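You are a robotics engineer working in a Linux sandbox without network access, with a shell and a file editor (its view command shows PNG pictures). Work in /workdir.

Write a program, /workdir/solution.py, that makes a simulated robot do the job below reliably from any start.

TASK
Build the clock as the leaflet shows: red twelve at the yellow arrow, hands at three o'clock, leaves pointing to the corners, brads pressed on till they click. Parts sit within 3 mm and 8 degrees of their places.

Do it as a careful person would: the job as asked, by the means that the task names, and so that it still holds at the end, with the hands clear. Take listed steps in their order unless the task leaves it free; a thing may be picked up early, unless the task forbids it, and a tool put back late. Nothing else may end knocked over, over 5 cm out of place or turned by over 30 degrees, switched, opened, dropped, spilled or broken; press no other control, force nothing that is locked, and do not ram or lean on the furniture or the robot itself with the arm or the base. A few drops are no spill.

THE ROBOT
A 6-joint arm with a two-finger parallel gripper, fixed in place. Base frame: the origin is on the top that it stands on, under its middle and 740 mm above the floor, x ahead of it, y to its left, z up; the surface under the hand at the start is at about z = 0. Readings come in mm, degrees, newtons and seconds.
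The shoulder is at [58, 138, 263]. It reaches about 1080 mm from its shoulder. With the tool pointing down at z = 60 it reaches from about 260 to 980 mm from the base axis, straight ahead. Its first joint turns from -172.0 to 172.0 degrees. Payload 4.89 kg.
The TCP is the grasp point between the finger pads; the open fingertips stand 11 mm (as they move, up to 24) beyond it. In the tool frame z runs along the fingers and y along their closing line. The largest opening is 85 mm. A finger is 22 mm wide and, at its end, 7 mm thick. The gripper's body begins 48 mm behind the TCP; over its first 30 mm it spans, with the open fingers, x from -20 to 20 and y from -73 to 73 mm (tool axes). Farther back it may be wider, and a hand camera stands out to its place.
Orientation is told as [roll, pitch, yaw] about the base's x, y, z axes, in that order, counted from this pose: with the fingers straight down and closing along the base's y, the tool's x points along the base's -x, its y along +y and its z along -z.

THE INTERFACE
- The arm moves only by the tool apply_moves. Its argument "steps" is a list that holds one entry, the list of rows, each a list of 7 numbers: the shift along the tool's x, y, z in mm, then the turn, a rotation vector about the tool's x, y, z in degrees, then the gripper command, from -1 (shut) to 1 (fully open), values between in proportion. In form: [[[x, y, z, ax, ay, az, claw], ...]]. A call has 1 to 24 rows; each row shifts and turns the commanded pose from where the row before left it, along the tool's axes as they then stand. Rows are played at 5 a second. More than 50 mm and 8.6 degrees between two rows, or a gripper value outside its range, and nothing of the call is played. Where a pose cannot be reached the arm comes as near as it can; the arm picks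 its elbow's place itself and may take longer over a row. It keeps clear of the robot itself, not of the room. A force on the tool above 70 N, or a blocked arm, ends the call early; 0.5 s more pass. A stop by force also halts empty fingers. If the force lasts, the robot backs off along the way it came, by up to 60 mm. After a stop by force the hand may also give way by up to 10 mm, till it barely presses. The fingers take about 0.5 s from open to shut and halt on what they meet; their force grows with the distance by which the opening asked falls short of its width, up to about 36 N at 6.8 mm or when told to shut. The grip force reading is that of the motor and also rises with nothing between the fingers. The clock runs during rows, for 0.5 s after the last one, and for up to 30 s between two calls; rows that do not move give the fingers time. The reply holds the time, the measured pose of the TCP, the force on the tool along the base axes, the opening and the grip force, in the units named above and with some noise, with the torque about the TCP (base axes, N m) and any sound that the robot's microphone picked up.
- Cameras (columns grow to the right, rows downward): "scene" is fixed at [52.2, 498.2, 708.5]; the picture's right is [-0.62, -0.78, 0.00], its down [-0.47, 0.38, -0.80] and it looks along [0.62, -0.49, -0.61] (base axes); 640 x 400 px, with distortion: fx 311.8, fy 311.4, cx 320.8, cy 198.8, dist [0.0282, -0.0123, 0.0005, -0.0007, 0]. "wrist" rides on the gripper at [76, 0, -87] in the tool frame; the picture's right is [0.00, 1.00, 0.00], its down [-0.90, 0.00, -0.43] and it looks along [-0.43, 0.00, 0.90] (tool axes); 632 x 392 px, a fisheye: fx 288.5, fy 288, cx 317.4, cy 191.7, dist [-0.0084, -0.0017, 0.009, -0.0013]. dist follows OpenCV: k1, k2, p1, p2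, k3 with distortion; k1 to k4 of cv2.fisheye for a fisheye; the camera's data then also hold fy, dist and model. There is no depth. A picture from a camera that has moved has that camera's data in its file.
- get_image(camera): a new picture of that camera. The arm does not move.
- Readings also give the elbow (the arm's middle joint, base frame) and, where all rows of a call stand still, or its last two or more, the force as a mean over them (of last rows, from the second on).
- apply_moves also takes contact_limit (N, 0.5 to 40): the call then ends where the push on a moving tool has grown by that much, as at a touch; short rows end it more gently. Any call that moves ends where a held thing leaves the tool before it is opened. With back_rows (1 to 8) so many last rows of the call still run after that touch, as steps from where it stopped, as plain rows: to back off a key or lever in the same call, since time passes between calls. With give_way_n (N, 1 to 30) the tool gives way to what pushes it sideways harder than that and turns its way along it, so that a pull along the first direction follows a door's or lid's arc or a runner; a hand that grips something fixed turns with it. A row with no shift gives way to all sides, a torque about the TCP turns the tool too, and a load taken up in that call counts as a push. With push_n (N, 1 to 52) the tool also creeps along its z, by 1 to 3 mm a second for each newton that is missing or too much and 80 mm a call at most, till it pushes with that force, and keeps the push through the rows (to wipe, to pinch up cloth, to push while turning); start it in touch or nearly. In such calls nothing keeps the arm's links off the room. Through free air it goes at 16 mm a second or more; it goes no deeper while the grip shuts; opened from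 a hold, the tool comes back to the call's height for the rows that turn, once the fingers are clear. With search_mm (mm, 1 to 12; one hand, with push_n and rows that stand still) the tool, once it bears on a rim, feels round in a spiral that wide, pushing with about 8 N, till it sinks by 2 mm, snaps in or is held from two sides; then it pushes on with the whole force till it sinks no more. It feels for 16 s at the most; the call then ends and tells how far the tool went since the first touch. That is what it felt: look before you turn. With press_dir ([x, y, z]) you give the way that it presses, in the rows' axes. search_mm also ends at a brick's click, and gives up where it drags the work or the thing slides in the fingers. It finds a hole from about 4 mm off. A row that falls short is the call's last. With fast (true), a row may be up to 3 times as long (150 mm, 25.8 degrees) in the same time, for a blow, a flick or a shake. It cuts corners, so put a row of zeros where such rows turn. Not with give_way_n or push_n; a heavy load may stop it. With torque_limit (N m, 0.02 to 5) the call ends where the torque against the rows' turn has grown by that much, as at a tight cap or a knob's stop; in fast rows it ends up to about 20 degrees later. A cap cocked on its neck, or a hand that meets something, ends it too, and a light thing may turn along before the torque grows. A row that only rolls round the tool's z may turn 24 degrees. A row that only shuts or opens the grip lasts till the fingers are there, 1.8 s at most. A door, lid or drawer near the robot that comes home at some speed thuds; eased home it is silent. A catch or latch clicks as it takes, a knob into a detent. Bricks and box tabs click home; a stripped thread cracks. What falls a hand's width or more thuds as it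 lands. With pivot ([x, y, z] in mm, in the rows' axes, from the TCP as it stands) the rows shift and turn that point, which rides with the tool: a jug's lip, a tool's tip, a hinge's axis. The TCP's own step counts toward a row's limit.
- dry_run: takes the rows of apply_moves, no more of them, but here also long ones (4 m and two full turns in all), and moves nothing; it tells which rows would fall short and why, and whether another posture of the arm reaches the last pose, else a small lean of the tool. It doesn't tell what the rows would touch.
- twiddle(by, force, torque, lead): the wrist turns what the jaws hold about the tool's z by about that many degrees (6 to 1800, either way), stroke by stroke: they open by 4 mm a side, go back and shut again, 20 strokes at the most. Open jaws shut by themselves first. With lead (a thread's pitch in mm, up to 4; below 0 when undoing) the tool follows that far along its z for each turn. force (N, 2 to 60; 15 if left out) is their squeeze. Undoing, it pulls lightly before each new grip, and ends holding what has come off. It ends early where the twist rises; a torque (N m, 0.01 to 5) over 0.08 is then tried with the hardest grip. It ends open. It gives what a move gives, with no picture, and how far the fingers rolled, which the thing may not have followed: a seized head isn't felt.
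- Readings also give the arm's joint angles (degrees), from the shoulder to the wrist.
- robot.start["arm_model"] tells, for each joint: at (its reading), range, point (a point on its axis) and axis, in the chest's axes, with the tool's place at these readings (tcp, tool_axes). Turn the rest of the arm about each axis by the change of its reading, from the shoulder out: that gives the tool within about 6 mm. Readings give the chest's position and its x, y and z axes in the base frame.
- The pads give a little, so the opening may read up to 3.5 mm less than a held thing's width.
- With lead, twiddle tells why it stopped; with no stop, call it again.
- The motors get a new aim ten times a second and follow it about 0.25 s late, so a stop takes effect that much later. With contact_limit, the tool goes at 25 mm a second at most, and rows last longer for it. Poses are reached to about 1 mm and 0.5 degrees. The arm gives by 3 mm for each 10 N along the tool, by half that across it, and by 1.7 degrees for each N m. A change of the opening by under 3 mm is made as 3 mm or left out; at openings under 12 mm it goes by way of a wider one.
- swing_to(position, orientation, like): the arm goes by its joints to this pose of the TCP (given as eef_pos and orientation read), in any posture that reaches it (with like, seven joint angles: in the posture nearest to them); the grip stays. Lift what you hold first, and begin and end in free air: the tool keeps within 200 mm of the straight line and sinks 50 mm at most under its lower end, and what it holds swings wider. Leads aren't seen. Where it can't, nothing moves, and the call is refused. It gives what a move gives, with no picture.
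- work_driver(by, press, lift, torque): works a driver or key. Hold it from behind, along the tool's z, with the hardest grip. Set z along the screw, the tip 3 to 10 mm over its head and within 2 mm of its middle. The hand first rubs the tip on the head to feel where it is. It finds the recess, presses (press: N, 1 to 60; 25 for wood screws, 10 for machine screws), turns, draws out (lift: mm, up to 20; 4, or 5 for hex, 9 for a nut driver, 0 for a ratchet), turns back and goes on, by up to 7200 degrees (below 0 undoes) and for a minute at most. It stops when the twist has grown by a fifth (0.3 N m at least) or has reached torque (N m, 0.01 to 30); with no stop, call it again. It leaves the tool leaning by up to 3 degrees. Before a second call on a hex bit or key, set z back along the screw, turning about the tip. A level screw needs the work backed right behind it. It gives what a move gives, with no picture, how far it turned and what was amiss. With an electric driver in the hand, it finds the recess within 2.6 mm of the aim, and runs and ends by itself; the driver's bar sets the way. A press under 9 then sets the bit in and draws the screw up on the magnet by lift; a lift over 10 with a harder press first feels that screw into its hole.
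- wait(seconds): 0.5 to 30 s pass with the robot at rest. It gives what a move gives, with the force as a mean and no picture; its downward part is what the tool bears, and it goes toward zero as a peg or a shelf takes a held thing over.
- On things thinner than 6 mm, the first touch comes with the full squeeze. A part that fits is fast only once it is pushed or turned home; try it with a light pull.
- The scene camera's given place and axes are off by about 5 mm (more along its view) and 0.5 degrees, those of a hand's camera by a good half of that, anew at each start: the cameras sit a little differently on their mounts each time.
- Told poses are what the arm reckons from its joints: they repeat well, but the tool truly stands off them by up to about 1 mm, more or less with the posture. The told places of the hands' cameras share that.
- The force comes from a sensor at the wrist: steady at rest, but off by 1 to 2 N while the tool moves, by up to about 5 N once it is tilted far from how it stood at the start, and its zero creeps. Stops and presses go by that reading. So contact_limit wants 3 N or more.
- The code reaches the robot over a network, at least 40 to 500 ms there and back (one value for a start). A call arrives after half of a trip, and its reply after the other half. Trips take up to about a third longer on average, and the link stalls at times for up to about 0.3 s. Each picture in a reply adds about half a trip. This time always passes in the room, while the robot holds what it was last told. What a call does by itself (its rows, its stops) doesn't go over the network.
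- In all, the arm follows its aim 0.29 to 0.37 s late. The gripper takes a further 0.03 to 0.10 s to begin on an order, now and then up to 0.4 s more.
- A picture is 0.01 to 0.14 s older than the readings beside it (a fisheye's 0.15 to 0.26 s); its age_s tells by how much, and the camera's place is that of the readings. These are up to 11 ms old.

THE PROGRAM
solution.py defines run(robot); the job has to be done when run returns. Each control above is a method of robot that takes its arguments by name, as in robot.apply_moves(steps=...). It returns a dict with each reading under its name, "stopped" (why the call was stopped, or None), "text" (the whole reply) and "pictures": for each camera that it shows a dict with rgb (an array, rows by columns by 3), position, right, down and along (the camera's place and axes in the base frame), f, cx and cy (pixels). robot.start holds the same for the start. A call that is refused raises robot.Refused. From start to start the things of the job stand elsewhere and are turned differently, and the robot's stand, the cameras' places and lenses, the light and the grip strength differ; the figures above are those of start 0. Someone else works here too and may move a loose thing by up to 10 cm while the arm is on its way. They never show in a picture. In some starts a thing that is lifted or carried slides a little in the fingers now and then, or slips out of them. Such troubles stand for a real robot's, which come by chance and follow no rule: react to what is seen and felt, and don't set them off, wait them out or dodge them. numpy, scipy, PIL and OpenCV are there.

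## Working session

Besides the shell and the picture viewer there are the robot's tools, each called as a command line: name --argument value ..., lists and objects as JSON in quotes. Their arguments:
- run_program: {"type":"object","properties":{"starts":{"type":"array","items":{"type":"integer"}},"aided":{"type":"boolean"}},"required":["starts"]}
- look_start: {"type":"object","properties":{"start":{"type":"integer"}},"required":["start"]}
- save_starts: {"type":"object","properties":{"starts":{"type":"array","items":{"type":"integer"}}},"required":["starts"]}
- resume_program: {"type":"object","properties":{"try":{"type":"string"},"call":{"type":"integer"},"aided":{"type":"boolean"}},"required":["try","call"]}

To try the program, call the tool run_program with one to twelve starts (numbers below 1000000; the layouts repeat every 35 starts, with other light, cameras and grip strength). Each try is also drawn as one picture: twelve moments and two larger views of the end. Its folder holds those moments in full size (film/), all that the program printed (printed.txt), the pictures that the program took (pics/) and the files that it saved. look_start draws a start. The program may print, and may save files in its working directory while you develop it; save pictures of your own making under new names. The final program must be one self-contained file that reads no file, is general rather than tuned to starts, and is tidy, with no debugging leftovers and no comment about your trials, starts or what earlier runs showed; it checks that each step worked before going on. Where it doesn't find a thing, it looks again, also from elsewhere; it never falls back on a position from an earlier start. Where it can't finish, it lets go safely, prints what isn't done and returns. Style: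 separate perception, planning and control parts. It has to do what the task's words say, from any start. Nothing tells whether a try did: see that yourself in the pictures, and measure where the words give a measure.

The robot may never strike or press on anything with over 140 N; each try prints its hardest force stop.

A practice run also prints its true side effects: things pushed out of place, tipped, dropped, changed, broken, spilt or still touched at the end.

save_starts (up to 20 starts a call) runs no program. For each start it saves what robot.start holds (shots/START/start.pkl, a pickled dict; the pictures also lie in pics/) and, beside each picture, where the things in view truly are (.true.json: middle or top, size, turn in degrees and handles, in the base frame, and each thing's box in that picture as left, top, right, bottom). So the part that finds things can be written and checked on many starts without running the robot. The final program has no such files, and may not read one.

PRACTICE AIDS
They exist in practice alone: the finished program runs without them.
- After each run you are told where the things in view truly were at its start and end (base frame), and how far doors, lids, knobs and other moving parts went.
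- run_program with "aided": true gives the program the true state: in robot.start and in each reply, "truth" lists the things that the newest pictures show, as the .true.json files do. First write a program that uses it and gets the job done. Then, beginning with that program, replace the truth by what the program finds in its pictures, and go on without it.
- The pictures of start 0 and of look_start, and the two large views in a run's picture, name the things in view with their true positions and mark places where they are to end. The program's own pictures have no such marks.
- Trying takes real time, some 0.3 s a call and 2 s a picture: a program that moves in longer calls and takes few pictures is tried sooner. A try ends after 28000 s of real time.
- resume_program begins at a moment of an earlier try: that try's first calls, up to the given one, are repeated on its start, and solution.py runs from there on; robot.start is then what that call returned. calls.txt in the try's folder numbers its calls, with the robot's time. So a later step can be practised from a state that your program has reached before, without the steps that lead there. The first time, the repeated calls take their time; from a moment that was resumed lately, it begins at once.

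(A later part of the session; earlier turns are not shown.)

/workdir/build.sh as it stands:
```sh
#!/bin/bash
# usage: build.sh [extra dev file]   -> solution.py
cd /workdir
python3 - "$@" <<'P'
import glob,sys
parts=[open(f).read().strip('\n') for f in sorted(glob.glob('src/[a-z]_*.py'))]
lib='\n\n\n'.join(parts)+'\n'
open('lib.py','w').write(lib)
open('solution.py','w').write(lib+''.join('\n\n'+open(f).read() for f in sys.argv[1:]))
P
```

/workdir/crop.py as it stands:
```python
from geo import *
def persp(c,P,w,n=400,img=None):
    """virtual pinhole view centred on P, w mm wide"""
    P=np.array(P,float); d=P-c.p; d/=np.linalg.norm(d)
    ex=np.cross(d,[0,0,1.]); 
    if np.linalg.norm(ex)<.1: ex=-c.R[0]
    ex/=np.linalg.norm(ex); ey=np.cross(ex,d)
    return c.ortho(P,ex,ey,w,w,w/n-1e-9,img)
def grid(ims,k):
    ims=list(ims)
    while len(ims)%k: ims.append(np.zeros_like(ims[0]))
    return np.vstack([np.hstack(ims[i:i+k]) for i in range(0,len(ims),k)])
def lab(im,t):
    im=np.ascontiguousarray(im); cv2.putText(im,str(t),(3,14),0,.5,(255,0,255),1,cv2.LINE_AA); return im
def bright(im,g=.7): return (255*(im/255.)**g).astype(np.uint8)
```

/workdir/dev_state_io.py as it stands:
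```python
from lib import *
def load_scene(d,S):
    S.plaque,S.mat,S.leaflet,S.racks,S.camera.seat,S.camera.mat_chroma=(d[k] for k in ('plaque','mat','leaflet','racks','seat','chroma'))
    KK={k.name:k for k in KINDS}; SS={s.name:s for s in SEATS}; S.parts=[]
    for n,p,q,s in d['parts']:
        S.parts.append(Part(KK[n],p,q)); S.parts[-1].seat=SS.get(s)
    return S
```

```bash
cd /workdir && cat src/a_geometry.py src/b_hand.py src/c_parts.py
```

```text
import contextlib
import functools
import itertools

import cv2
import numpy as np
from scipy import ndimage, sparse
from scipy.spatial.transform import Rotation

# ======================================================================================
# Geometry.  Lengths are in mm, angles in degrees, poses are 4 x 4 matrices.
# ======================================================================================

X, Y, Z = np.eye(3)
TOOL_DOWN = np.diag([-1.0, 1.0, -1.0])


def unit(v):
    v = np.asarray(v, float)
    return v / (np.linalg.norm(v, axis=-1, keepdims=True) + 1e-12)


def turn(axis, degrees):
    return Rotation.from_rotvec(unit(axis) * np.radians(degrees)).as_matrix()


def turn_onto(a, b):
    """The smallest rotation that takes direction a to direction b."""
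    axis = np.cross(a, b)
    if np.linalg.norm(axis) < 1e-9:
        axis = np.cross(a, X if abs(unit(a)[0]) < 0.9 else Y)
    return turn(axis, angle(a, b))


def angle(a, b):
    return np.degrees(np.arccos(np.clip(np.sum(unit(a) * unit(b), axis=-1), -1, 1)))


def heading(v):
    return np.degrees(np.arctan2(v[1], v[0]))


def wrap(degrees):
    return (degrees + 180) % 360 - 180


def pose(position=(0, 0, 0), rotation=None):
    T = np.eye(4)
    T[:3, 3] = position
    if rotation is not None:
        T[:3, :3] = rotation
    return T


def spins(degrees):
    return np.array([pose(rotation=turn(Z, a)) for a in degrees])


def turns_about(point, degrees):
    return pose(point) @ spins(degrees) @ pose(-point)


def invert(T):
    return pose(-T[:3, :3].T @ T[:3, 3], T[:3, :3].T)


def apply(T, points):
    return np.asarray(points, float) @ T[:3, :3].T + T[:3, 3]


def shifted(T, offset):
    return pose(T[:3, 3] + offset, T[:3, :3])


def nudged(T, change):
    """T shifted by change[:3] and turned about its own origin by the vector change[3:]."""
    return pose(T[:3, 3] + change[:3],
                Rotation.from_rotvec(np.radians(change[3:6])).as_matrix() @ T[:3, :3])


def turn_between(A, B):
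    """The rotation vector, in A's axes, that leads from pose A to pose B."""
    return np.degrees(Rotation.from_matrix(A[:3, :3].T @ B[:3, :3]).as_rotvec())


def blend(A, B, share):
    rotation = Rotation.from_rotvec(np.radians(turn_between(A, B)) * share).as_matrix()
    return pose(A[:3, 3] + share * (B[:3, 3] - A[:3, 3]), A[:3, :3] @ rotation)


def distance(A, B):
    return np.linalg.norm(A[:3, 3] - B[:3, 3])


def sphere_directions(count):
    height = 1 - 2 * (np.arange(count) + 0.5) / count
    around = np.arange(count) * np.pi * (3 - np.sqrt(5))
    radius = np.sqrt(1 - height ** 2)
    return np.stack([radius * np.cos(around), radius * np.sin(around), height], axis=1)


# ======================================================================================
# Shapes: triangle meshes that can tell which of their edges a camera sees.
# ======================================================================================

def lathe(profile, sides=24, at=(0, 0, 0)):
    """Triangles of a body of revolution; the (radius, height) profile runs bottom to top."""
    around = np.linspace(0, 2 * np.pi, sides + 1)
    stretch = 2 / (1 + np.cos(np.pi / sides))
    rings = [np.stack([stretch * r * np.cos(around), stretch * r * np.sin(around),
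                       np.full(sides + 1, float(h))], axis=1) for r, h in profile]
    triangles = []
    for low, high in zip(rings, rings[1:]):
        triangles += [np.stack([low[:-1], low[1:], high[1:]], axis=1),
                      np.stack([low[:-1], high[1:], high[:-1]], axis=1)]
    return np.concatenate(triangles) + at


def sheet(corners):
    """Triangles of a flat polygon that is star-shaped about its mean, corners anticlockwise."""
    corners = np.asarray(corners, float)
    middle = np.broadcast_to(corners.mean(axis=0), corners.shape)
    return np.stack([middle, corners, np.roll(corners, -1, axis=0)], axis=1)


def prism(outline, bottom, top):
    low = np.array([(x, y, bottom) for x, y in outline], float)
    high = low + (top - bottom) * Z
    next_low, next_high = np.roll(low, -1, axis=0), np.roll(high, -1, axis=0)
    return np.concatenate([sheet(high), sheet(low[::-1]),
                           np.stack([low, next_low, next_high], axis=1),
                           np.stack([low, next_high, high], axis=1)])


def box(low, high):
    return prism([(low[0], low[1]), (high[0], low[1]), (high[0], high[1]), (low[0], high[1])],
                 low[2], high[2])


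def box_points(low, high, spacing):
    ticks = [np.linspace(a, b, 2 + int((b - a) / spacing)) for a, b in zip(low, high)]
    points = np.stack(np.meshgrid(*ticks), axis=-1).reshape(-1, 3)
    return points[(np.isclose(points, low) | np.isclose(points, high)).any(axis=1)]


def hidden_behind(triangles, eye, points, slack=0.6):
    """Which points have one of the triangles between them and the eye."""
    a, b, c = (triangles[:, k] - eye for k in range(3))
    volume = np.einsum("ij,ij->i", a, np.cross(b, c))
    sides = np.stack([np.cross(b, c), np.cross(c, a), np.cross(a, b)])
    sides = (sides / np.where(np.abs(volume) < 1e-6, np.inf, volume)[:, None]).astype(np.float32)
    rays = (points - eye).astype(np.float32)
    u, v, w = (rays @ side.T for side in sides)
    beyond = 1 + slack / np.linalg.norm(rays, axis=1, keepdims=True)
    return ((u > 0) & (v > 0) & (w > 0) & (u + v + w > beyond)).any(axis=1)


class Shape:
    """A mesh made of pieces, with points spread along its edges."""

    CREASE = 50
    DIRECTIONS = sphere_directions(300)

    def __init__(self, pieces, spacing=1.6):
        pieces = [self._without_slivers(piece) for piece in pieces]
        self.triangles = np.concatenate(pieces)
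        self.owner = np.concatenate([np.full(len(piece), k) for k, piece in enumerate(pieces)])
        self._outlines = {}
        samples = [self._edge_samples(piece, spacing) for piece in pieces]
        self.points, self.tangents, self.left, self.right, self.inward, self.lengths = (
            np.concatenate(column) for column in zip(*samples))
        self.piece = np.concatenate([np.full(len(s[0]), k) for k, s in enumerate(samples)])
        self.crease = angle(self.left, self.right) > self.CREASE
        self.vertices = np.unique(self.triangles.reshape(-1, 3).round(2), axis=0)

    @staticmethod
    def _normals(triangles):
        return unit(np.cross(triangles[:, 1] - triangles[:, 0], triangles[:, 2] - triangles[:, 0]))

    @classmethod
    def _without_slivers(cls, triangles):
        return triangles[np.linalg.norm(cls._normals(triangles), axis=1) > 0.5]

    @classmethod
    def _edge_samples(cls, triangles, spacing):
        edges = {}
        for triangle, normal in zip(triangles.round(4) + 0.0, cls._normals(triangles)):
            for k in range(3):
                ends = tuple(sorted([tuple(triangle[k]), tuple(triangle[k - 1])]))
                edges.setdefault(ends, []).append((normal, triangle[k - 2]))
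        rows = []
        for ends, faces in edges.items():
            a, b = np.array(ends)
            left, right = faces[0][0], faces[1][0] if len(faces) > 1 else -faces[0][0]
            if left @ right > 0.9995:
                continue
            length = np.linalg.norm(b - a)
            count = max(1, round(length / spacing))
            inward = unit(-left - right if left @ right > -0.999 else faces[0][1] - (a + b) / 2)
            rows += [(a + (b - a) * (k + 0.5) / count, (b - a) / length, left, right, inward,
                      length / count) for k in range(count)]
        return [np.array(column) for column in zip(*rows)]

    def visible_edges(self, eye):
        """Indices of the edge samples that show from the eye, and which are on a contour."""
        sight = eye - self.points
        left = np.einsum("ij,ij->i", self.left, sight) > 0
        right = np.einsum("ij,ij->i", self.right, sight) > 0
        contour = left != right
        index = np.flatnonzero(contour | (self.crease & left))
        index = index[~hidden_behind(self.triangles, eye, self.points[index])]
        return index, contour[index]

    def edges_from(self, direction):
        """As visible_edges, for the nearest of a fixed set of directions."""
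        nearest = np.argmax(self.DIRECTIONS @ direction)
        if nearest not in self._outlines:
            self._outlines[nearest] = self.visible_edges(200 * self.DIRECTIONS[nearest])
        return self._outlines[nearest]
# ======================================================================================
# The robot's hand and stand.
# ======================================================================================

WIDEST = 85.0
CAMERA_PLACE = np.array([76.0, 0.0, -87.0])
HAND_BODY = [((-20, -73, -95), (20, 73, -48)), ((-56, -42, -160), (42, 42, -88)),
             ((42, -20, -125), (100, 20, -78))]
STAND_PLATE = np.array([(-112, -220, 70), (152, 152, 101)])


def fingertip(opening):
    """How far the fingertips stand beyond the TCP."""
    return np.interp(opening, [0, 15, 30, 43, 60, 72, 85], [24, 24.2, 23.3, 21.8, 18.8, 15.6, 11])


def both_sides(low, high):
    return [(low, high), ((low[0], -high[1], low[2]), (high[0], -low[1], high[2]))]


def finger_links(opening):
    half, tip = opening / 2, fingertip(opening)
    return (both_sides((-14, half, tip - 58), (14, half + 28, tip - 38))
            + both_sides((-20, half, tip - 75), (20, min(73, half + 48), tip - 52)))


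def hand_boxes(opening):
    """What the hand covers in its own camera's picture."""
    half, tip = opening / 2, fingertip(opening)
    return (both_sides((-11.5, half - 0.5, tip - 38), (11.5, half + 9, tip + 0.8))
            + both_sides((-20, half - 2, -90), (20, half + 42, tip - 33))
            + [((-22, -40, -100), (24, 40, -46))])


def hand_triangles(opening):
    return np.concatenate([box(*part) for part in hand_boxes(opening)])


def stand_triangles():
    """The plate that the arm stands on, its shoulder and the camera mast."""
    return np.concatenate([box(STAND_PLATE[0] * (1, 1, 0), STAND_PLATE[1]),
                           lathe([(70, 0), (70, 330), (0, 330)], at=(60, 0, 0)),
                           lathe([(52, 0), (52, 900), (0, 900)], at=(-100, -165, 0))])
# ======================================================================================
# The kit: what its parts look like, where they are held and where they belong.
# A part's z runs along its bore or stem, from the face that it rests on when in place.
# ======================================================================================

# Log-chroma against the mat, its spread along and across the hue, and the log-lightness.
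COLOURS = {
    "mat": ((0.0, 0.001), 0.045, 0.04, (-9, 9)),
    "white": ((0.07, 0.03), 0.045, 0.04, (-0.8, 9)),
    "silver": ((0.06, 0.01), 0.04, 0.05, (-1.0, 9)),
    "mirror": ((0.06, 0.01), 2.0, 2.0, (-9, 9)),
    "cream": ((0.10, 0.12), 0.09, 0.04, (-0.8, 9)),
    "black": ((0.06, 0.06), 0.35, 0.2, (-9, -0.8)),
    "wood": ((0.26, 0.32), 0.16, 0.06, (-9, 9)),
    "teal": ((-0.68, 0.0), 0.38, 0.14, (-9, 9)),
    "gold": ((0.28, 0.84), 0.36, 0.09, (-9, 9)),
    "orange": ((0.64, 0.59), 0.33, 0.1, (-9, 9)),
    "red": ((1.05, 0.1), 0.58, 0.2, (-9, 9)),
    "yellow": ((0.22, 0.95), 0.45, 0.13, (-9, 9)),
    "blue": ((-0.3, -0.37), 0.28, 0.13, (-9, 9)),
    "green": ((-0.37, 0.72), 0.48, 0.24, (-9, 9)),
}

BORE = 3.7
STEM = 14.0


def tube(inner, outer, bottom, top, sides=24):
    return lathe([(inner, bottom), (outer, bottom), (outer, top), (inner, top), (inner, bottom)],
                 sides)


def rod(radius, bottom, top, sides=24, at=(0, 0, 0)):
    return lathe([(0, bottom), (radius, bottom), (radius, top), (0, top)], sides, at)


class Handle:
    """Where the jaws can take a part: closing along its y turned by any of the sides, round a point
    that lies the offset along that line. They bear on upright lines: (across, bottom, top)."""

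    def __init__(self, width, lines, sides=range(0, 360, 15), offset=0.0, awkward=0.0):
        self.width, self.sides, self.offset, self.awkward = width, np.array(sides), offset, awkward
        self.lines = [np.array([(across, offset, z) for z in np.arange(bottom + 0.25, top, 0.5)])
                      for across, bottom, top in lines]


class Kind:
    """A kind of part: the coloured pieces that one sees, and the solid that one can touch.

    slack is how far the part's true outline may stray from that of its pieces, and lying_tilt its
    tilt when it lies loose."""

    def __init__(self, name, pieces, handles, solid=None, middle=None, is_round=True, slack=0.3,
                 lying_tilt=0, is_soft=False):
        self.name, self.handles, self.is_round, self.slack = name, handles, is_round, slack
        self.lying_tilt, self.is_soft = lying_tilt, is_soft
        self.colours = [colour for colour, _ in pieces]
        self.shape = Shape([triangles for _, triangles in pieces])
        self.solid = self.shape.triangles if solid is None else np.concatenate(solid)
        self.corners = np.unique(self.solid.reshape(-1, 3).round(2), axis=0)
        self.has_stem = self.corners[:, 2].min() < -1
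        low, high = self.shape.vertices.min(axis=0), self.shape.vertices.max(axis=0)
        self.middle = (low + high) / 2 if middle is None else np.array(middle, float)
        self.radius = np.linalg.norm(self.shape.vertices - self.middle, axis=1).max()

    def squeezed(self, width):
        """The opening to ask for, to hold the part where it is this wide: a soft one gently."""
        return 0.68 * width if self.is_soft else (width - 8) * (width > 22)


def gear(colour, inner, root, tip):
    pieces = [tube(inner, root, 0, 3.8, 36), lathe([(tip, 0), (tip, 3.8)], 36), tube(BORE, 7.8, 0, 12)]
    return Kind(f"{colour} gear", [(colour, piece) for piece in pieces],
                [Handle(16, [(0, 4, 12)]), Handle(2 * tip, [(0, 0, 4)], awkward=6)],
                [rod(tip, 0, 4), rod(8, 0, 12)], slack=0.4)


def clock_hand(name, length, half_width, widest_at):
    outline = [(2.25, 6), (half_width, widest_at), (0, length), (-half_width, widest_at),
               (-2.25, 6)]
    blade_in_sight = Handle(14, [(0, 0, 9)], (255, 270, 285))
    return Kind(name, [("black", tube(BORE, 6.85, 0, 8.7)), ("black", prism(outline, 0.5, 2.2))],
                [blade_in_sight, Handle(14, [(0, 0, 9)], awkward=2)], middle=(0, 0, 4.5),
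                is_round=False)


def stem():
    return lathe([(0, -STEM), (1.5, -STEM), (3, 3 - STEM), (3, 0.5)], 12)


def flower(colour):
    head = lathe([(0, 6.2), (8.5, 6.2), (17.8, 10.7), (17.8, 11.7), (16, 15.2), (2.5, 19.5),
                  (0, 19.5)], 21)
    return Kind(f"{colour} flower",
                [(colour, head), ("green", stem()), ("green", rod(6, 0.5, 6.2, 16))],
                [Handle(35, [(0, 6, 18)])], [stem(), rod(6, 0, 6, 12), rod(17.5, 6, 18)],
                (0, 0, 8), slack=1.0, lying_tilt=54)


def sprig():
    def blade(direction, length, half_width, heights):
        along = np.array([0.2, 0.4, 0.6, 0.8, 1, 0.8, 0.6, 0.4, 0.2])
        across = np.array([0.45, 0.66, 1, 0.85, 0, -0.85, -1, -0.66, -0.45])
        arch = np.polyval(np.polyfit((0.2, 0.6, 1), heights, 2), along)
        corners = np.stack([half_width * across, length * along, arch], axis=1)
        return "green", sheet(corners) @ turn(Z, direction).T

    def span(side):
        """The grip from the back of the hub to the rim of the fan."""
        across, along, _ = turn(Z, -side) @ fan
        return Handle(along + 26, [(0, 0, 13), (across, 5, 12)], [side], (along + 6) / 2,
                      3 + (side / 40) ** 2)

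    hub, fan = lathe([(0, 0), (8, 0), (8, 11), (0, 14)]), np.array([0, 19, 0])
    blades = [blade(-1.5, 36, 6.55, (7, 9, 7)), blade(31.5, 28, 7, (6, 7.5, 8)),
              blade(-34.5, 28, 7, (6, 7.5, 8))]
    return Kind("leaf sprig", [("green", hub), ("green", stem()), *blades],
                [Handle(16, [(0, 0, 13)]), *map(span, (-42, -28, -14, 14, 28, 42))],
                [stem(), rod(8, 0, 14), rod(17, 7, 10, at=fan)], (0, 9, 4), is_round=False, slack=0.6,
                lying_tilt=90, is_soft=True)


RING = Kind("dial ring", [("cream", tube(43.5, 62, 0, 8, 72))],
            [Handle(20, [(0, 0, 8)], offset=52)])
TWELVE = (0, 53, 8)
BOBBIN = Kind("bobbin", [("wood", tube(BORE, 8, 0, 13))], [Handle(16, [(0, 0, 13)])])
TEAL_GEAR, GOLD_GEAR = gear("teal", 16.3, 20.7, 23.8), gear("gold", 20.2, 24.6, 27.7)
WHITE_GEAR, ORANGE_GEAR = gear("white", 12.1, 16.7, 19.8), gear("orange", 21.1, 25.5, 28.6)
HOUR_HAND = clock_hand("hour hand", 34, 5.3, 23.5)
MINUTE_HAND = clock_hand("minute hand", 53, 3.7, 38)
BRAD = Kind("brad", [("silver", lathe([(0, 7.2), (8.1, 7.2), (7.6, 9.2), (6.4, 10.8), (4.2, 11.7), (0, 12)])),
                     ("mirror", tube(3.2, 8, 0, 7.2))], [Handle(16, [(0, 0, 8)])])
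BLUE_FLOWER, RED_FLOWER, YELLOW_FLOWER = flower("blue"), flower("red"), flower("yellow")
SPRIG = sprig()
# The most striking kinds come first, so that duller ones are not sought where they lie.
KINDS = [RING, ORANGE_GEAR, GOLD_GEAR, TEAL_GEAR, BLUE_FLOWER, RED_FLOWER, YELLOW_FLOWER, SPRIG,
         WHITE_GEAR, MINUTE_HAND, HOUR_HAND, BOBBIN, BRAD]

# The plaque's frame lies in the middle of its face, y toward the yellow arrow.
PLAQUE_HALF, PLAQUE_THICKNESS = (130, 95), 20
BOSS_RADIUS, BOSS_HEIGHT = 43, 6
POSTS = {"teal": (-95.4, -58.0, 18), "gold": (-97.3, 52.2, 18), "white": (-55.1, 69.1, 31),
         "orange": (-88.4, -3.0, 31), "arbor": (0, 0, 34.5)}
EYELETS = [(60, 67.6), (98, 27), (98, -27), (60, -67.6), (108, 74.6), (108, -74.6)]


def rectangle(half, height=0):
    return [(sx * half[0], sy * half[1], height) for sx, sy in ((-1, -1), (1, -1), (1, 1), (-1, 1))]


def post(x, y, height):
    return lathe([(3, 0), (3, height - 2), (1.6, height), (0, height)], 12, (x, y, 0))


BOARD = box((*np.negative(PLAQUE_HALF), -PLAQUE_THICKNESS), (*PLAQUE_HALF, 0))
PLAQUE = Shape([BOARD, lathe([(BOSS_RADIUS, BOSS_HEIGHT), (0, BOSS_HEIGHT)], 64),
                sheet([(0, 66, 0.1), (9, 87, 0.1), (-9, 87, 0.1)]),
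                *(lathe([(6.25, 0.1), (3.5, 0.1)], 16, (x, y, 0)) for x, y in EYELETS),
                *(post(*place) for place in POSTS.values())], spacing=3)
PLAQUE_SOLID = [BOARD, rod(BOSS_RADIUS, 0, BOSS_HEIGHT + 1, 48),
                *(post(*place) for place in POSTS.values())]
ARROW = (0, 80, 0)


class Seat:
    """A part's place on the plaque; entry is how far above it the part first engages."""

    def __init__(self, name, kind, place, height, entry, yaw=None):
        self.name, self.kind, self.entry, self.any_turn = name, kind, entry, yaw is None
        self.pose = pose((*place[:2], height), turn(Z, yaw or 0))


def on_post(name, kind, post_name, height, yaw=None):
    return Seat(name, kind, POSTS[post_name], height, POSTS[post_name][2] - height, yaw)


# The seats in the leaflet's order.
SEATS = [
    Seat("dial ring", RING, (0, 0), 0, BOSS_HEIGHT + 3, yaw=0),
    on_post("bobbin for the white gear", BOBBIN, "white", 0),
    on_post("bobbin for the orange gear", BOBBIN, "orange", 0),
    on_post("teal gear", TEAL_GEAR, "teal", 0),
    on_post("gold gear", GOLD_GEAR, "gold", 0),
    on_post("white gear", WHITE_GEAR, "white", 13),
    on_post("orange gear", ORANGE_GEAR, "orange", 13),
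    on_post("hour hand", HOUR_HAND, "arbor", 10, yaw=-90),
    on_post("minute hand", MINUTE_HAND, "arbor", 19, yaw=0),
    on_post("brad of the teal gear", BRAD, "teal", 13),
    on_post("brad of the gold gear", BRAD, "gold", 13),
    on_post("brad of the white gear", BRAD, "white", 26),
    on_post("brad of the orange gear", BRAD, "orange", 26),
    on_post("brad of the hands", BRAD, "arbor", 29.5),
    Seat("blue flower", BLUE_FLOWER, EYELETS[0], 0, STEM),
    Seat("upper red flower", RED_FLOWER, EYELETS[1], 0, STEM),
    Seat("yellow flower", YELLOW_FLOWER, EYELETS[2], 0, STEM),
    Seat("lower red flower", RED_FLOWER, EYELETS[3], 0, STEM),
    Seat("upper leaves", SPRIG, EYELETS[4], 0, STEM, yaw=-47),
    Seat("lower leaves", SPRIG, EYELETS[5], 0, STEM, yaw=-133),
]
# The seats that are looked at once more at the end, in groups that lie close together.
AUDITS = [[SEATS[k] for k in group] for group in ((0, 7, 8), (14, 15, 18), (16, 17, 19))]

# The workplace: a mat, two wooden racks on it, and the leaflet leaning at its far edge.
MAT_HALF, MAT_TOP = (420, 170), 8.0
MAT = Shape([sheet(rectangle(MAT_HALF))], spacing=6)
RACK_HALVES, RACK_HEIGHT = [(125, 20), (55, 20)], 18.0
RACKS = [Shape([sheet(rectangle(half))], spacing=3) for half in RACK_HALVES]
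LEAFLET_HALF, LEAFLET_LEAN = (210.5, 151), 29
LEAFLET = Shape([(sheet(rectangle(LEAFLET_HALF)) + (0, LEAFLET_HALF[1], 0))
                 @ turn(X, 90 - LEAFLET_LEAN).T + 6 * Z], spacing=6)


def rack_solid(half):
    return box((-half[0], -half[1], -RACK_HEIGHT), (*half, 0))
```

```bash
cd /workdir && cp -r src src_v28 && ls runs | tail -8 && cat dev_hooks.py dev_run.py mk.py && grep -n -E "^ *44[2-6]\b" runs/031_start0/calls.txt | cut -c1-600; grep -rn "robot's body" runs/*/calls.txt | cut -c1-220 | head -20
```

```text
029_start5
030_start0
031_start0
031_start2
031_start4
031_start7
031_start8
031_start9
import pickle, base64, time
np.set_printoptions(suppress=True, linewidth=170, precision=2)
class Dev:
    calls=0; views=[]; start=None; verbose=False; truth=None
LOG=open('log.txt','w',buffering=1)
_print=print
def print(*a): _print(*a); _print(*a,file=LOG)
def log(*a): _print(*a,file=LOG)
def note(*a): log('   ',Dev.calls,*[round(float(x),2) if isinstance(x,(float,np.floating)) else tuple(round(float(y),2) if isinstance(y,(float,np.floating)) else y for y in x) if isinstance(x,tuple) else {k:v for k,v in x.items() if k not in BORING} if isinstance(x,dict) else x for x in a])
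BORING=('stopped','text','time_s','eef_pos','orientation','force','ft_torque','opening','finger_force','joint angles','elbow','chest position','chest axes','pictures','truth','mean force','stops so far',"joints allow a turn about the tool's z of")
class Counted:
    def __init__(self, robot):
        self._r=robot; self.start=robot.start; self.Refused=robot.Refused
    def __getattr__(self, name):
        f=getattr(self._r,name)
        def call(**k):
            Dev.calls+=1; r=f(**k)
            if r.get('truth'): Dev.truth=r['truth']['things'] if isinstance(r['truth'],dict) else r['truth']
            if name!='get_image':
                extra={a:str(b)[:150] for a,b in r.items() if a not in BORING and 'as much as was asked' not in str(b)}
                if Dev.verbose or extra:
                    log('   #%d'%Dev.calls,{a:b for a,b in k.items() if a not in('steps','press_dir')} or '',r['eef_pos'],'F',r['force'],'op',r['opening'],r['finger_force'],extra or r['stopped'] or '')
            return r
        return call
_picture=Arm.picture
def picture(self,camera):
    v=_picture(self,camera); Dev.views.append((Dev.calls,v.tool,v.opening)); v.number=Dev.calls; return v
Arm.picture=picture
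def dump_scene(S):
    return dict(plaque=S.plaque,mat=S.mat,leaflet=S.leaflet,racks=S.racks,seat=S.camera.seat,chroma=S.camera.mat_chroma,
        parts=[(p.kind.name,p.pose,p.quality,p.seat and p.seat.name) for p in S.parts])
def load_scene(d,S):
    S.plaque,S.mat,S.leaflet,S.racks,S.camera.seat,S.camera.mat_chroma=(d[k] for k in ('plaque','mat','leaflet','racks','seat','chroma'))
    KK={k.name:k for k in KINDS}; SS={s.name:s for s in SEATS}; S.parts=[]
    for n,p,q,s in d['parts']:
        S.parts.append(Part(KK[n],p,q)); S.parts[-1].seat=SS.get(s)
    return S
CKS={}
def checkpoint(name,S,arm):
    CKS[Dev.calls]=dict(dump_scene(S),name=name,claw=arm.claw,start={k:Dev.start[k] for k in ('arm_model','chest position','chest axes')})
    pickle.dump((CKS,Dev.views),open('ck.pkl','wb')); log('== #%d %s t=%.0f cpu=%.0f'%(Dev.calls,name,arm.reply['time_s'],time.process_time()))
def setup(robot):
    robot=Counted(robot); arm=Arm(robot); S=Scene(); Dev.start=robot.start
    if 'STATE' in globals():
        Dev.calls,d=pickle.loads(base64.b64decode(STATE)); load_scene(d,S); Dev.start=d['start']; arm.claw=d['claw']
    return robot,arm,Planner(Kinematics(Dev.start)),S
TN={'dial ring':'cream','hour hand':'short','minute hand':'long','bobbin':'wooden','brad':'silver','leaf sprig':'green'}
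def truth(kind,placed,tool=None):
    if not Dev.truth: return ''
    w=kind.name.split(); c=apply(placed,(kind.corners.min(0)+kind.corners.max(0))/2)
    T=[t for t in Dev.truth if t['name'].split()[0]==TN.get(kind.name,w[0])]
    if not T: return 'T:none'
    t=min(T,key=lambda t:np.linalg.norm(t['centre']-c)); d=t['centre']-c
    if tool is not None: d=d@tool[:3,:3]
    return 'T:%s yaw%+.1f tilt %d/%.0f'%(d.round(1),0 if kind.is_round and kind is not RING else wrap(t['yaw']-heading(placed[:3,0])),t['tilt'],angle(placed[:3,2],Z))
_fill,_audit=Builder.fill,Builder.audit
def fill(self,seat):
    self.arm.play(self.arm.still(1)); checkpoint(seat.name,self.scene,self.arm); return _fill(self,seat)
def audit(self):
    self.arm.play(self.arm.still(1)); checkpoint('audit',self.scene,self.arm); r=_audit(self)
    if r: print('audit',[p.seat.name for p in r])
    return r
Builder.fill,Builder.audit=fill,audit
def run(robot):
    robot,arm,P,S=setup(robot); scout=Scout(arm,P,S); B=Builder(scout)
    try:
        if S.plaque is None: scout.find_workplace()
        B.build(); print('BUILT')
    except Trouble as t: print('FAILED',t)
    finally:
        arm.play(arm.still(1)); checkpoint('end',S,arm)
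    B.withdraw()
# mk.py dev_file [run checkpoint [call]]
import sys,subprocess,pickle,base64
files=['dev_hooks.py']
if len(sys.argv)>2:
    C,_=pickle.load(open(f'runs/{sys.argv[2]}/ck.pkl','rb')); n=int(sys.argv[3])
    open('dev_state.py','w').write('STATE=%r\n'%base64.b64encode(pickle.dumps((int(sys.argv[-1]),C[n]))).decode()); files.append('dev_state.py')
subprocess.run(['./build.sh',*files,sys.argv[1]])
442:442 908.4 s apply_moves
443:443 911.0 s apply_moves
444:444 912.7 s apply_moves
445:445 914.7 s apply_moves
446:446 917.1 s apply_moves
```

```bash
cd /workdir && cat data.py
```

```text
from lib import *
from crop import save,bright,grid,lab
import pickle,os,time
np.set_printoptions(suppress=True,linewidth=170,precision=2)
RUNS=['007_start5','007_start10','008_start0','008_start28','009_start56','009_start69','009_start46','009_start41','009_start50','009_start64']
def load(r):
    o,M,T,st=pickle.load(open(f'runs/{r}/shots.pkl','rb')); cam=Camera()
    V={}
    for x in o: V.setdefault(x[0],[]).append(View(cam,*x[1:]))
    f=f'runs/{r}/cal.pkl'
    if not os.path.exists(f):
        plq=[t for t in T if t['name'].startswith('clock')][0]
        P0=pose([*plq['centre'][:2],28],turn(Z,plq['yaw']))
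        def place(x,v): return invert(v.told@nudged(np.eye(4),x[6:12]))@nudged(P0,x[:6])
        x,sc=align(PLAQUE,V['cal'],place,[5,5,5,.2,.2,2,4,4,4,.5,.5,.5],(5,4,2.5,1.5,1,.5,.3,.3))
        print(r,x.round(2),round(sc,2)); cam.seat=nudged(np.eye(4),x[6:12]); P=nudged(P0,x[:6])
        pts=apply(P,np.array([(a,b,-20) for a in np.linspace(-150,150,20) for b in (-115,115)]))
        ch=np.median(np.concatenate([sampled(v.layer('chroma'),v.project(pts[v.shows(pts)])[None])[0] for v in V['cal']]),0)[:2]
        pickle.dump((cam.seat,ch,P),open(f,'wb'))
    cam.seat,cam.mat_chroma,P=pickle.load(open(f,'rb'))
    return V,M,T,P
def crop(v,P,w,n=300,draw=(),layer=None):
    P=np.array(P,float); e=v.eye; d=unit(P-e); ex=np.cross(d,Z); ex=unit(ex if np.linalg.norm(ex)>.05 else -v.pose[:3,0]); ey=np.cross(ex,d)
    a=(np.arange(n)+.5)/n*w-w/2; G=P+a[None,:,None]*ex-a[:,None,None]*ey
    src=v.rgb if layer is None else np.dstack([(255*v.layer(l)).astype(np.uint8) for l in (layer*3)[:3]])
    im=bright(cv2.remap(src,v.project(G).astype(np.float32),None,cv2.INTER_CUBIC)).copy()
    for sh,T in draw:
        sh=getattr(sh,'shape',sh) if not isinstance(sh,np.ndarray) else sh
        Q=apply(T,sh.points[sh.visible_edges(apply(invert(T),e))[0]]) if hasattr(sh,'points') else apply(T,sh)
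        Q=e+(Q-e)*(((P-e)@d)/((Q-e)@d))[:,None]-P
        for q in Q: cv2.circle(im,(int((q@ex/w+.5)*n*8-4),int((-q@ey/w+.5)*n*8-4)),7,(255,0,255),-1,cv2.LINE_AA,3)
    return im
def kind_of(name):
    return {'cream':RING,'short':HOUR_HAND,'long':MINUTE_HAND,'gold':GOLD_GEAR,'teal':TEAL_GEAR,'orange':ORANGE_GEAR,'white':WHITE_GEAR,'wooden':BOBBIN,'red':RED_FLOWER,'yellow':YELLOW_FLOWER,'blue':BLUE_FLOWER,'green':SPRIG}.get(name.split()[0])
def scene(r):
    V,M,T,P=load(r); S=Scene(); S.camera=V['cal'][0].camera
    S.plaque,S.mat,S.leaflet,S.racks,pp=pickle.load(open(f'runs/{r}/scene.pkl','rb'))
    KK={k.name:k for k in globals().values() if isinstance(k,Kind)}
    S.parts=[Part(KK[n],p,q) for n,p,q in pp]; return V,M,T,S
def nearest(vs,h,n=3): return sorted([v for v in vs if v.shows(h)[0]],key=lambda v:np.linalg.norm(v.eye-h))[:n]
import json,glob
from dev_state_io import load_scene
def run_data(r,ck=None):
    """scene at checkpoint ck (default last) and views by call number"""
    C,L=pickle.load(open(f'runs/{r}/ck.pkl','rb')); S=load_scene(C[ck or max(C)],Scene()); V={}
    files=sorted(f for f in glob.glob(f'runs/{r}/pics/*_wrist.png') if not f.endswith('/000_wrist.png'))
    files.sort(key=lambda f:int(os.path.basename(f).split('_')[0]))
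    class Lazy(dict):
        def __missing__(self,n):
            k=[x[0] for x in L].index(n); f=files[k]; p=json.load(open(f[:-3]+'json')); p['rgb']=cv2.imread(f)[...,::-1].copy()
            self[n]=View(S.camera,p,L[k][1],L[k][2]); return self[n]
    V=Lazy(); V.numbers=[x[0] for x in L]; V.C=C; return S,V
```

```bash
cd /workdir && grep -rn "robot's body\|out of reach" runs/0[23]*/log.txt | cut -c1-330 | head -20; grep -n -B8 -A8 "#444" runs/031_start0/log.txt | cut -c1-260
```

```text
runs/024_start10/log.txt:116:   #361  [13.9, -454.8, 141.7] F [0.6, -0.1, -1.1] op 85.2 0.1 {'out of reach, approached as far as the arm can': "row 4 (row 4: the arm would meet the robot's body; short by 26.0 mm and 5.0 degrees)"}
runs/024_start10/log.txt:117:   #362  [13.1, -454.3, 140.6] F [1.3, 0.0, -0.3] op 85.2 0.0 {'out of reach, approached as far as the arm can': "row 1 (row 1: the arm would meet the robot's body; short by 15.0 mm and 6.0 degrees)"}
runs/024_start10/log.txt:118:   #363  [13.1, -454.4, 140.7] F [1.3, 0.0, -0.4] op 85.2 0.1 {'out of reach, approached as far as the arm can': "row 1 (row 1: the arm would meet the robot's body; short by 15.0 mm and 5.0 degrees)"}
runs/024_start10/log.txt:119:   #364  [12.0, -453.9, 140.3] F [1.0, -0.3, -0.1] op 85.2 0.1 {'out of reach, approached as far as the arm can': "row 1 (row 1: the arm would meet the robot's body; short by 6.0 mm and 4.0 degrees)"}
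runs/024_start10/log.txt:120:   #365  [11.9, -453.9, 140.4] F [1.0, -0.3, -0.1] op 85.2 0.0 {'out of reach, approached as far as the arm can': "row 1 (row 1: the arm would meet the robot's body; short by 11.0 mm and 6.0 degrees)"}
runs/024_start10/log.txt:121:   #366  [11.9, -453.9, 140.4] F [1.2, -0.3, -0.2] op 85.2 0.0 {'out of reach, approached as far as the arm can': "row 1 (row 1: the arm would meet the robot's body; short by 33.0 mm and 2.0 degrees)"}
runs/024_start10/log.txt:122:   #367  [11.9, -453.9, 140.4] F [1.1, -0.3, 0.0] op 85.2 0.0 {'out of reach, approached as far as the arm can': "row 1 (row 1: the arm would meet the robot's body; short by 30.0 mm and 4.0 degrees)"}
runs/024_start10/log.txt:124:   #479  [12.2, -455.0, 140.8] F [1.5, 0.0, -0.9] op 85.2 0.0 {'out of reach, approached as far as the arm can': "row 4 (row 4: the arm would meet the robot's body; short by 25.0 mm and 5.0 degrees)"}
runs/024_start10/log.txt:125:   #480  [12.2, -454.9, 140.8] F [1.0, 0.1, -0.7] op 85.2 0.0 {'out of reach, approached as far as the arm can': "row 1 (row 1: the arm would meet the robot's body; short by 20.0 mm and 6.0 degrees)"}
runs/024_start10/log.txt:126:   #481  [12.2, -454.9, 140.8] F [1.0, 0.0, -1.0] op 85.2 0.1 {'out of reach, approached as far as the arm can': "row 1 (row 1: the arm would meet the robot's body; short by 15.0 mm and 6.0 degrees)"}
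runs/024_start10/log.txt:127:   #482  [12.2, -454.9, 140.8] F [0.9, -0.1, -1.1] op 85.2 0.0 {'out of reach, approached as far as the arm can': "row 1 (row 1: the arm would meet the robot's body; short by 11.0 mm and 5.0 degrees)"}
runs/024_start10/log.txt:128:   #483  [10.5, -455.1, 140.5] F [0.8, -0.3, -1.4] op 85.2 0.0 {'out of reach, approached as far as the arm can': "row 1 (row 1: the arm would meet the robot's body; short by 5.0 mm and 4.0 degrees)"}
runs/024_start10/log.txt:129:   #484  [10.4, -455.1, 140.5] F [1.0, -0.1, -1.5] op 85.2 0.1 {'out of reach, approached as far as the arm can': "row 1 (row 1: the arm would meet the robot's body; short by 32.0 mm and 2.0 degrees)"}
runs/024_start10/log.txt:130:   #485  [10.4, -455.1, 140.5] F [1.0, -0.1, -1.6] op 85.2 0.0 {'out of reach, approached as far as the arm can': "row 1 (row 1: the arm would meet the robot's body; short by 30.0 mm and 4.0 degrees)"}
runs/024_start10/log.txt:132:   #604  [-6.7, -452.7, 138.6] F [0.6, 0.4, -1.6] op 85.2 0.2 {'out of reach, approached as far as the arm can': "row 5 (row 5: the arm would meet the robot's body; short by 27.0 mm and 6.0 degrees)"}
runs/024_start10/log.txt:133:   #605  [-6.5, -452.7, 138.7] F [0.7, 0.5, -1.4] op 85.2 0.0 {'out of reach, approached as far as the arm can': "row 1 (row 1: the arm would meet the robot's body; short by 8.0 mm and 6.0 degrees)"}
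runs/024_start10/log.txt:135:   #728  [11.2, -454.6, 145.3] F [0.4, 1.0, -0.7] op 85.2 0.1 {'out of reach, approached as far as the arm can': "row 5 (row 5: the arm would meet the robot's body; short by 25.0 mm and 5.0 degrees)"}
runs/024_start10/log.txt:136:   #729  [11.5, -454.8, 145.5] F [0.0, 0.8, -1.1] op 85.2 0.0 {'out of reach, approached as far as the arm can': "row 1 (row 1: the arm would meet the robot's body; short by 15.0 mm and 5.0 degrees)"}
runs/024_start10/log.txt:137:   #730  [11.5, -454.8, 145.4] F [0.5, 0.7, -0.8] op 85.2 0.0 {'out of reach, approached as far as the arm can': "row 1 (row 1: the arm would meet the robot's body; short by 15.0 mm and 5.0 degrees)"}
runs/024_start10/log.txt:138:   #731  [3.0, -452.7, 142.9] F [0.6, 0.4, -1.3] op 85.2 0.0 {'out of reach, approached as far as the arm can': "row 2 (row 2: the arm would meet the robot's body; short by 6.0 mm and 4.0 degrees)"}
287-    436 height 8.03 1.6 [ 0.  -0.2 -0.5]
288-    437 height 7.43 1.6 [ 0.1  0.1 -0.3]
289-    438 height 2.03 1.6 [-0.3 -0.1 -0.5]
290-    441 plaque 0.63 [-0.53 -0.   -0.1 ]
291-    441 on seat 1.11 [-0.21 -0.    0.21] [ -0.12  -0.11 -44.91]
292-    441 seated T:[-0.1  0.3 -0.9] yaw+0.0 tilt 0/0 T:[-0.3  0.3 -0.7] yaw+0.0 tilt 0/0
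293-== #442 lower red flower t=908 cpu=132
294-    442 take red flower [ 456.47 -240.45   14.64] 0.0 w 35 5.5 tilt 18.0 17.95 tip [2.32 0.   4.87] short 0.0
295:   #444  [395.3, -20.8, 86.4] F [0.4, 0.0, 0.0] op 46.3 0.0 {'out of reach, approached as far as the arm can': "row 3 (row 3: the arm would meet the robot's body; short by 13.0 mm and 2.0 degrees)"}
296-lower red flower: the hand found no way to the part
297-    444 take red flower [ 456.47 -240.45   14.64] 0.0 w 35 5.5 tilt 18.0 18.03 tip [2.01 1.16 4.87] short 0.0
298-   #445  [395.5, -21.9, 85.4] F [-0.1, 0.8, -0.5] op 46.3 0.0 {'out of reach, approached as far as the arm can': "row 1 (row 1: the arm would meet the robot's body; short by 17.0 mm and 5.0 degrees)"}
299-lower red flower: the hand found no way to the part
300-    445 take red flower [ 456.47 -240.45   14.64] 0.0 w 35 5.5 tilt 24.0 24.11 tip [1.32 2.29 6.06] short 0.0
301-   #446  [395.5, -21.9, 85.4] F [-0.4, 0.3, -0.6] op 46.3 0.0 {'out of reach, approached as far as the arm can': "row 2 (row 2: the arm would meet the robot's body; short by 13.0 mm and 6.0 degrees)"}
302-lower red flower: the hand found no way to the part
303-    446 take red flower [ 456.47 -240.45   14.64] 0.0 w 35 5.5 tilt 30.0 24.0 tip [ 2.3  -2.3   6.37] short 0.0
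```

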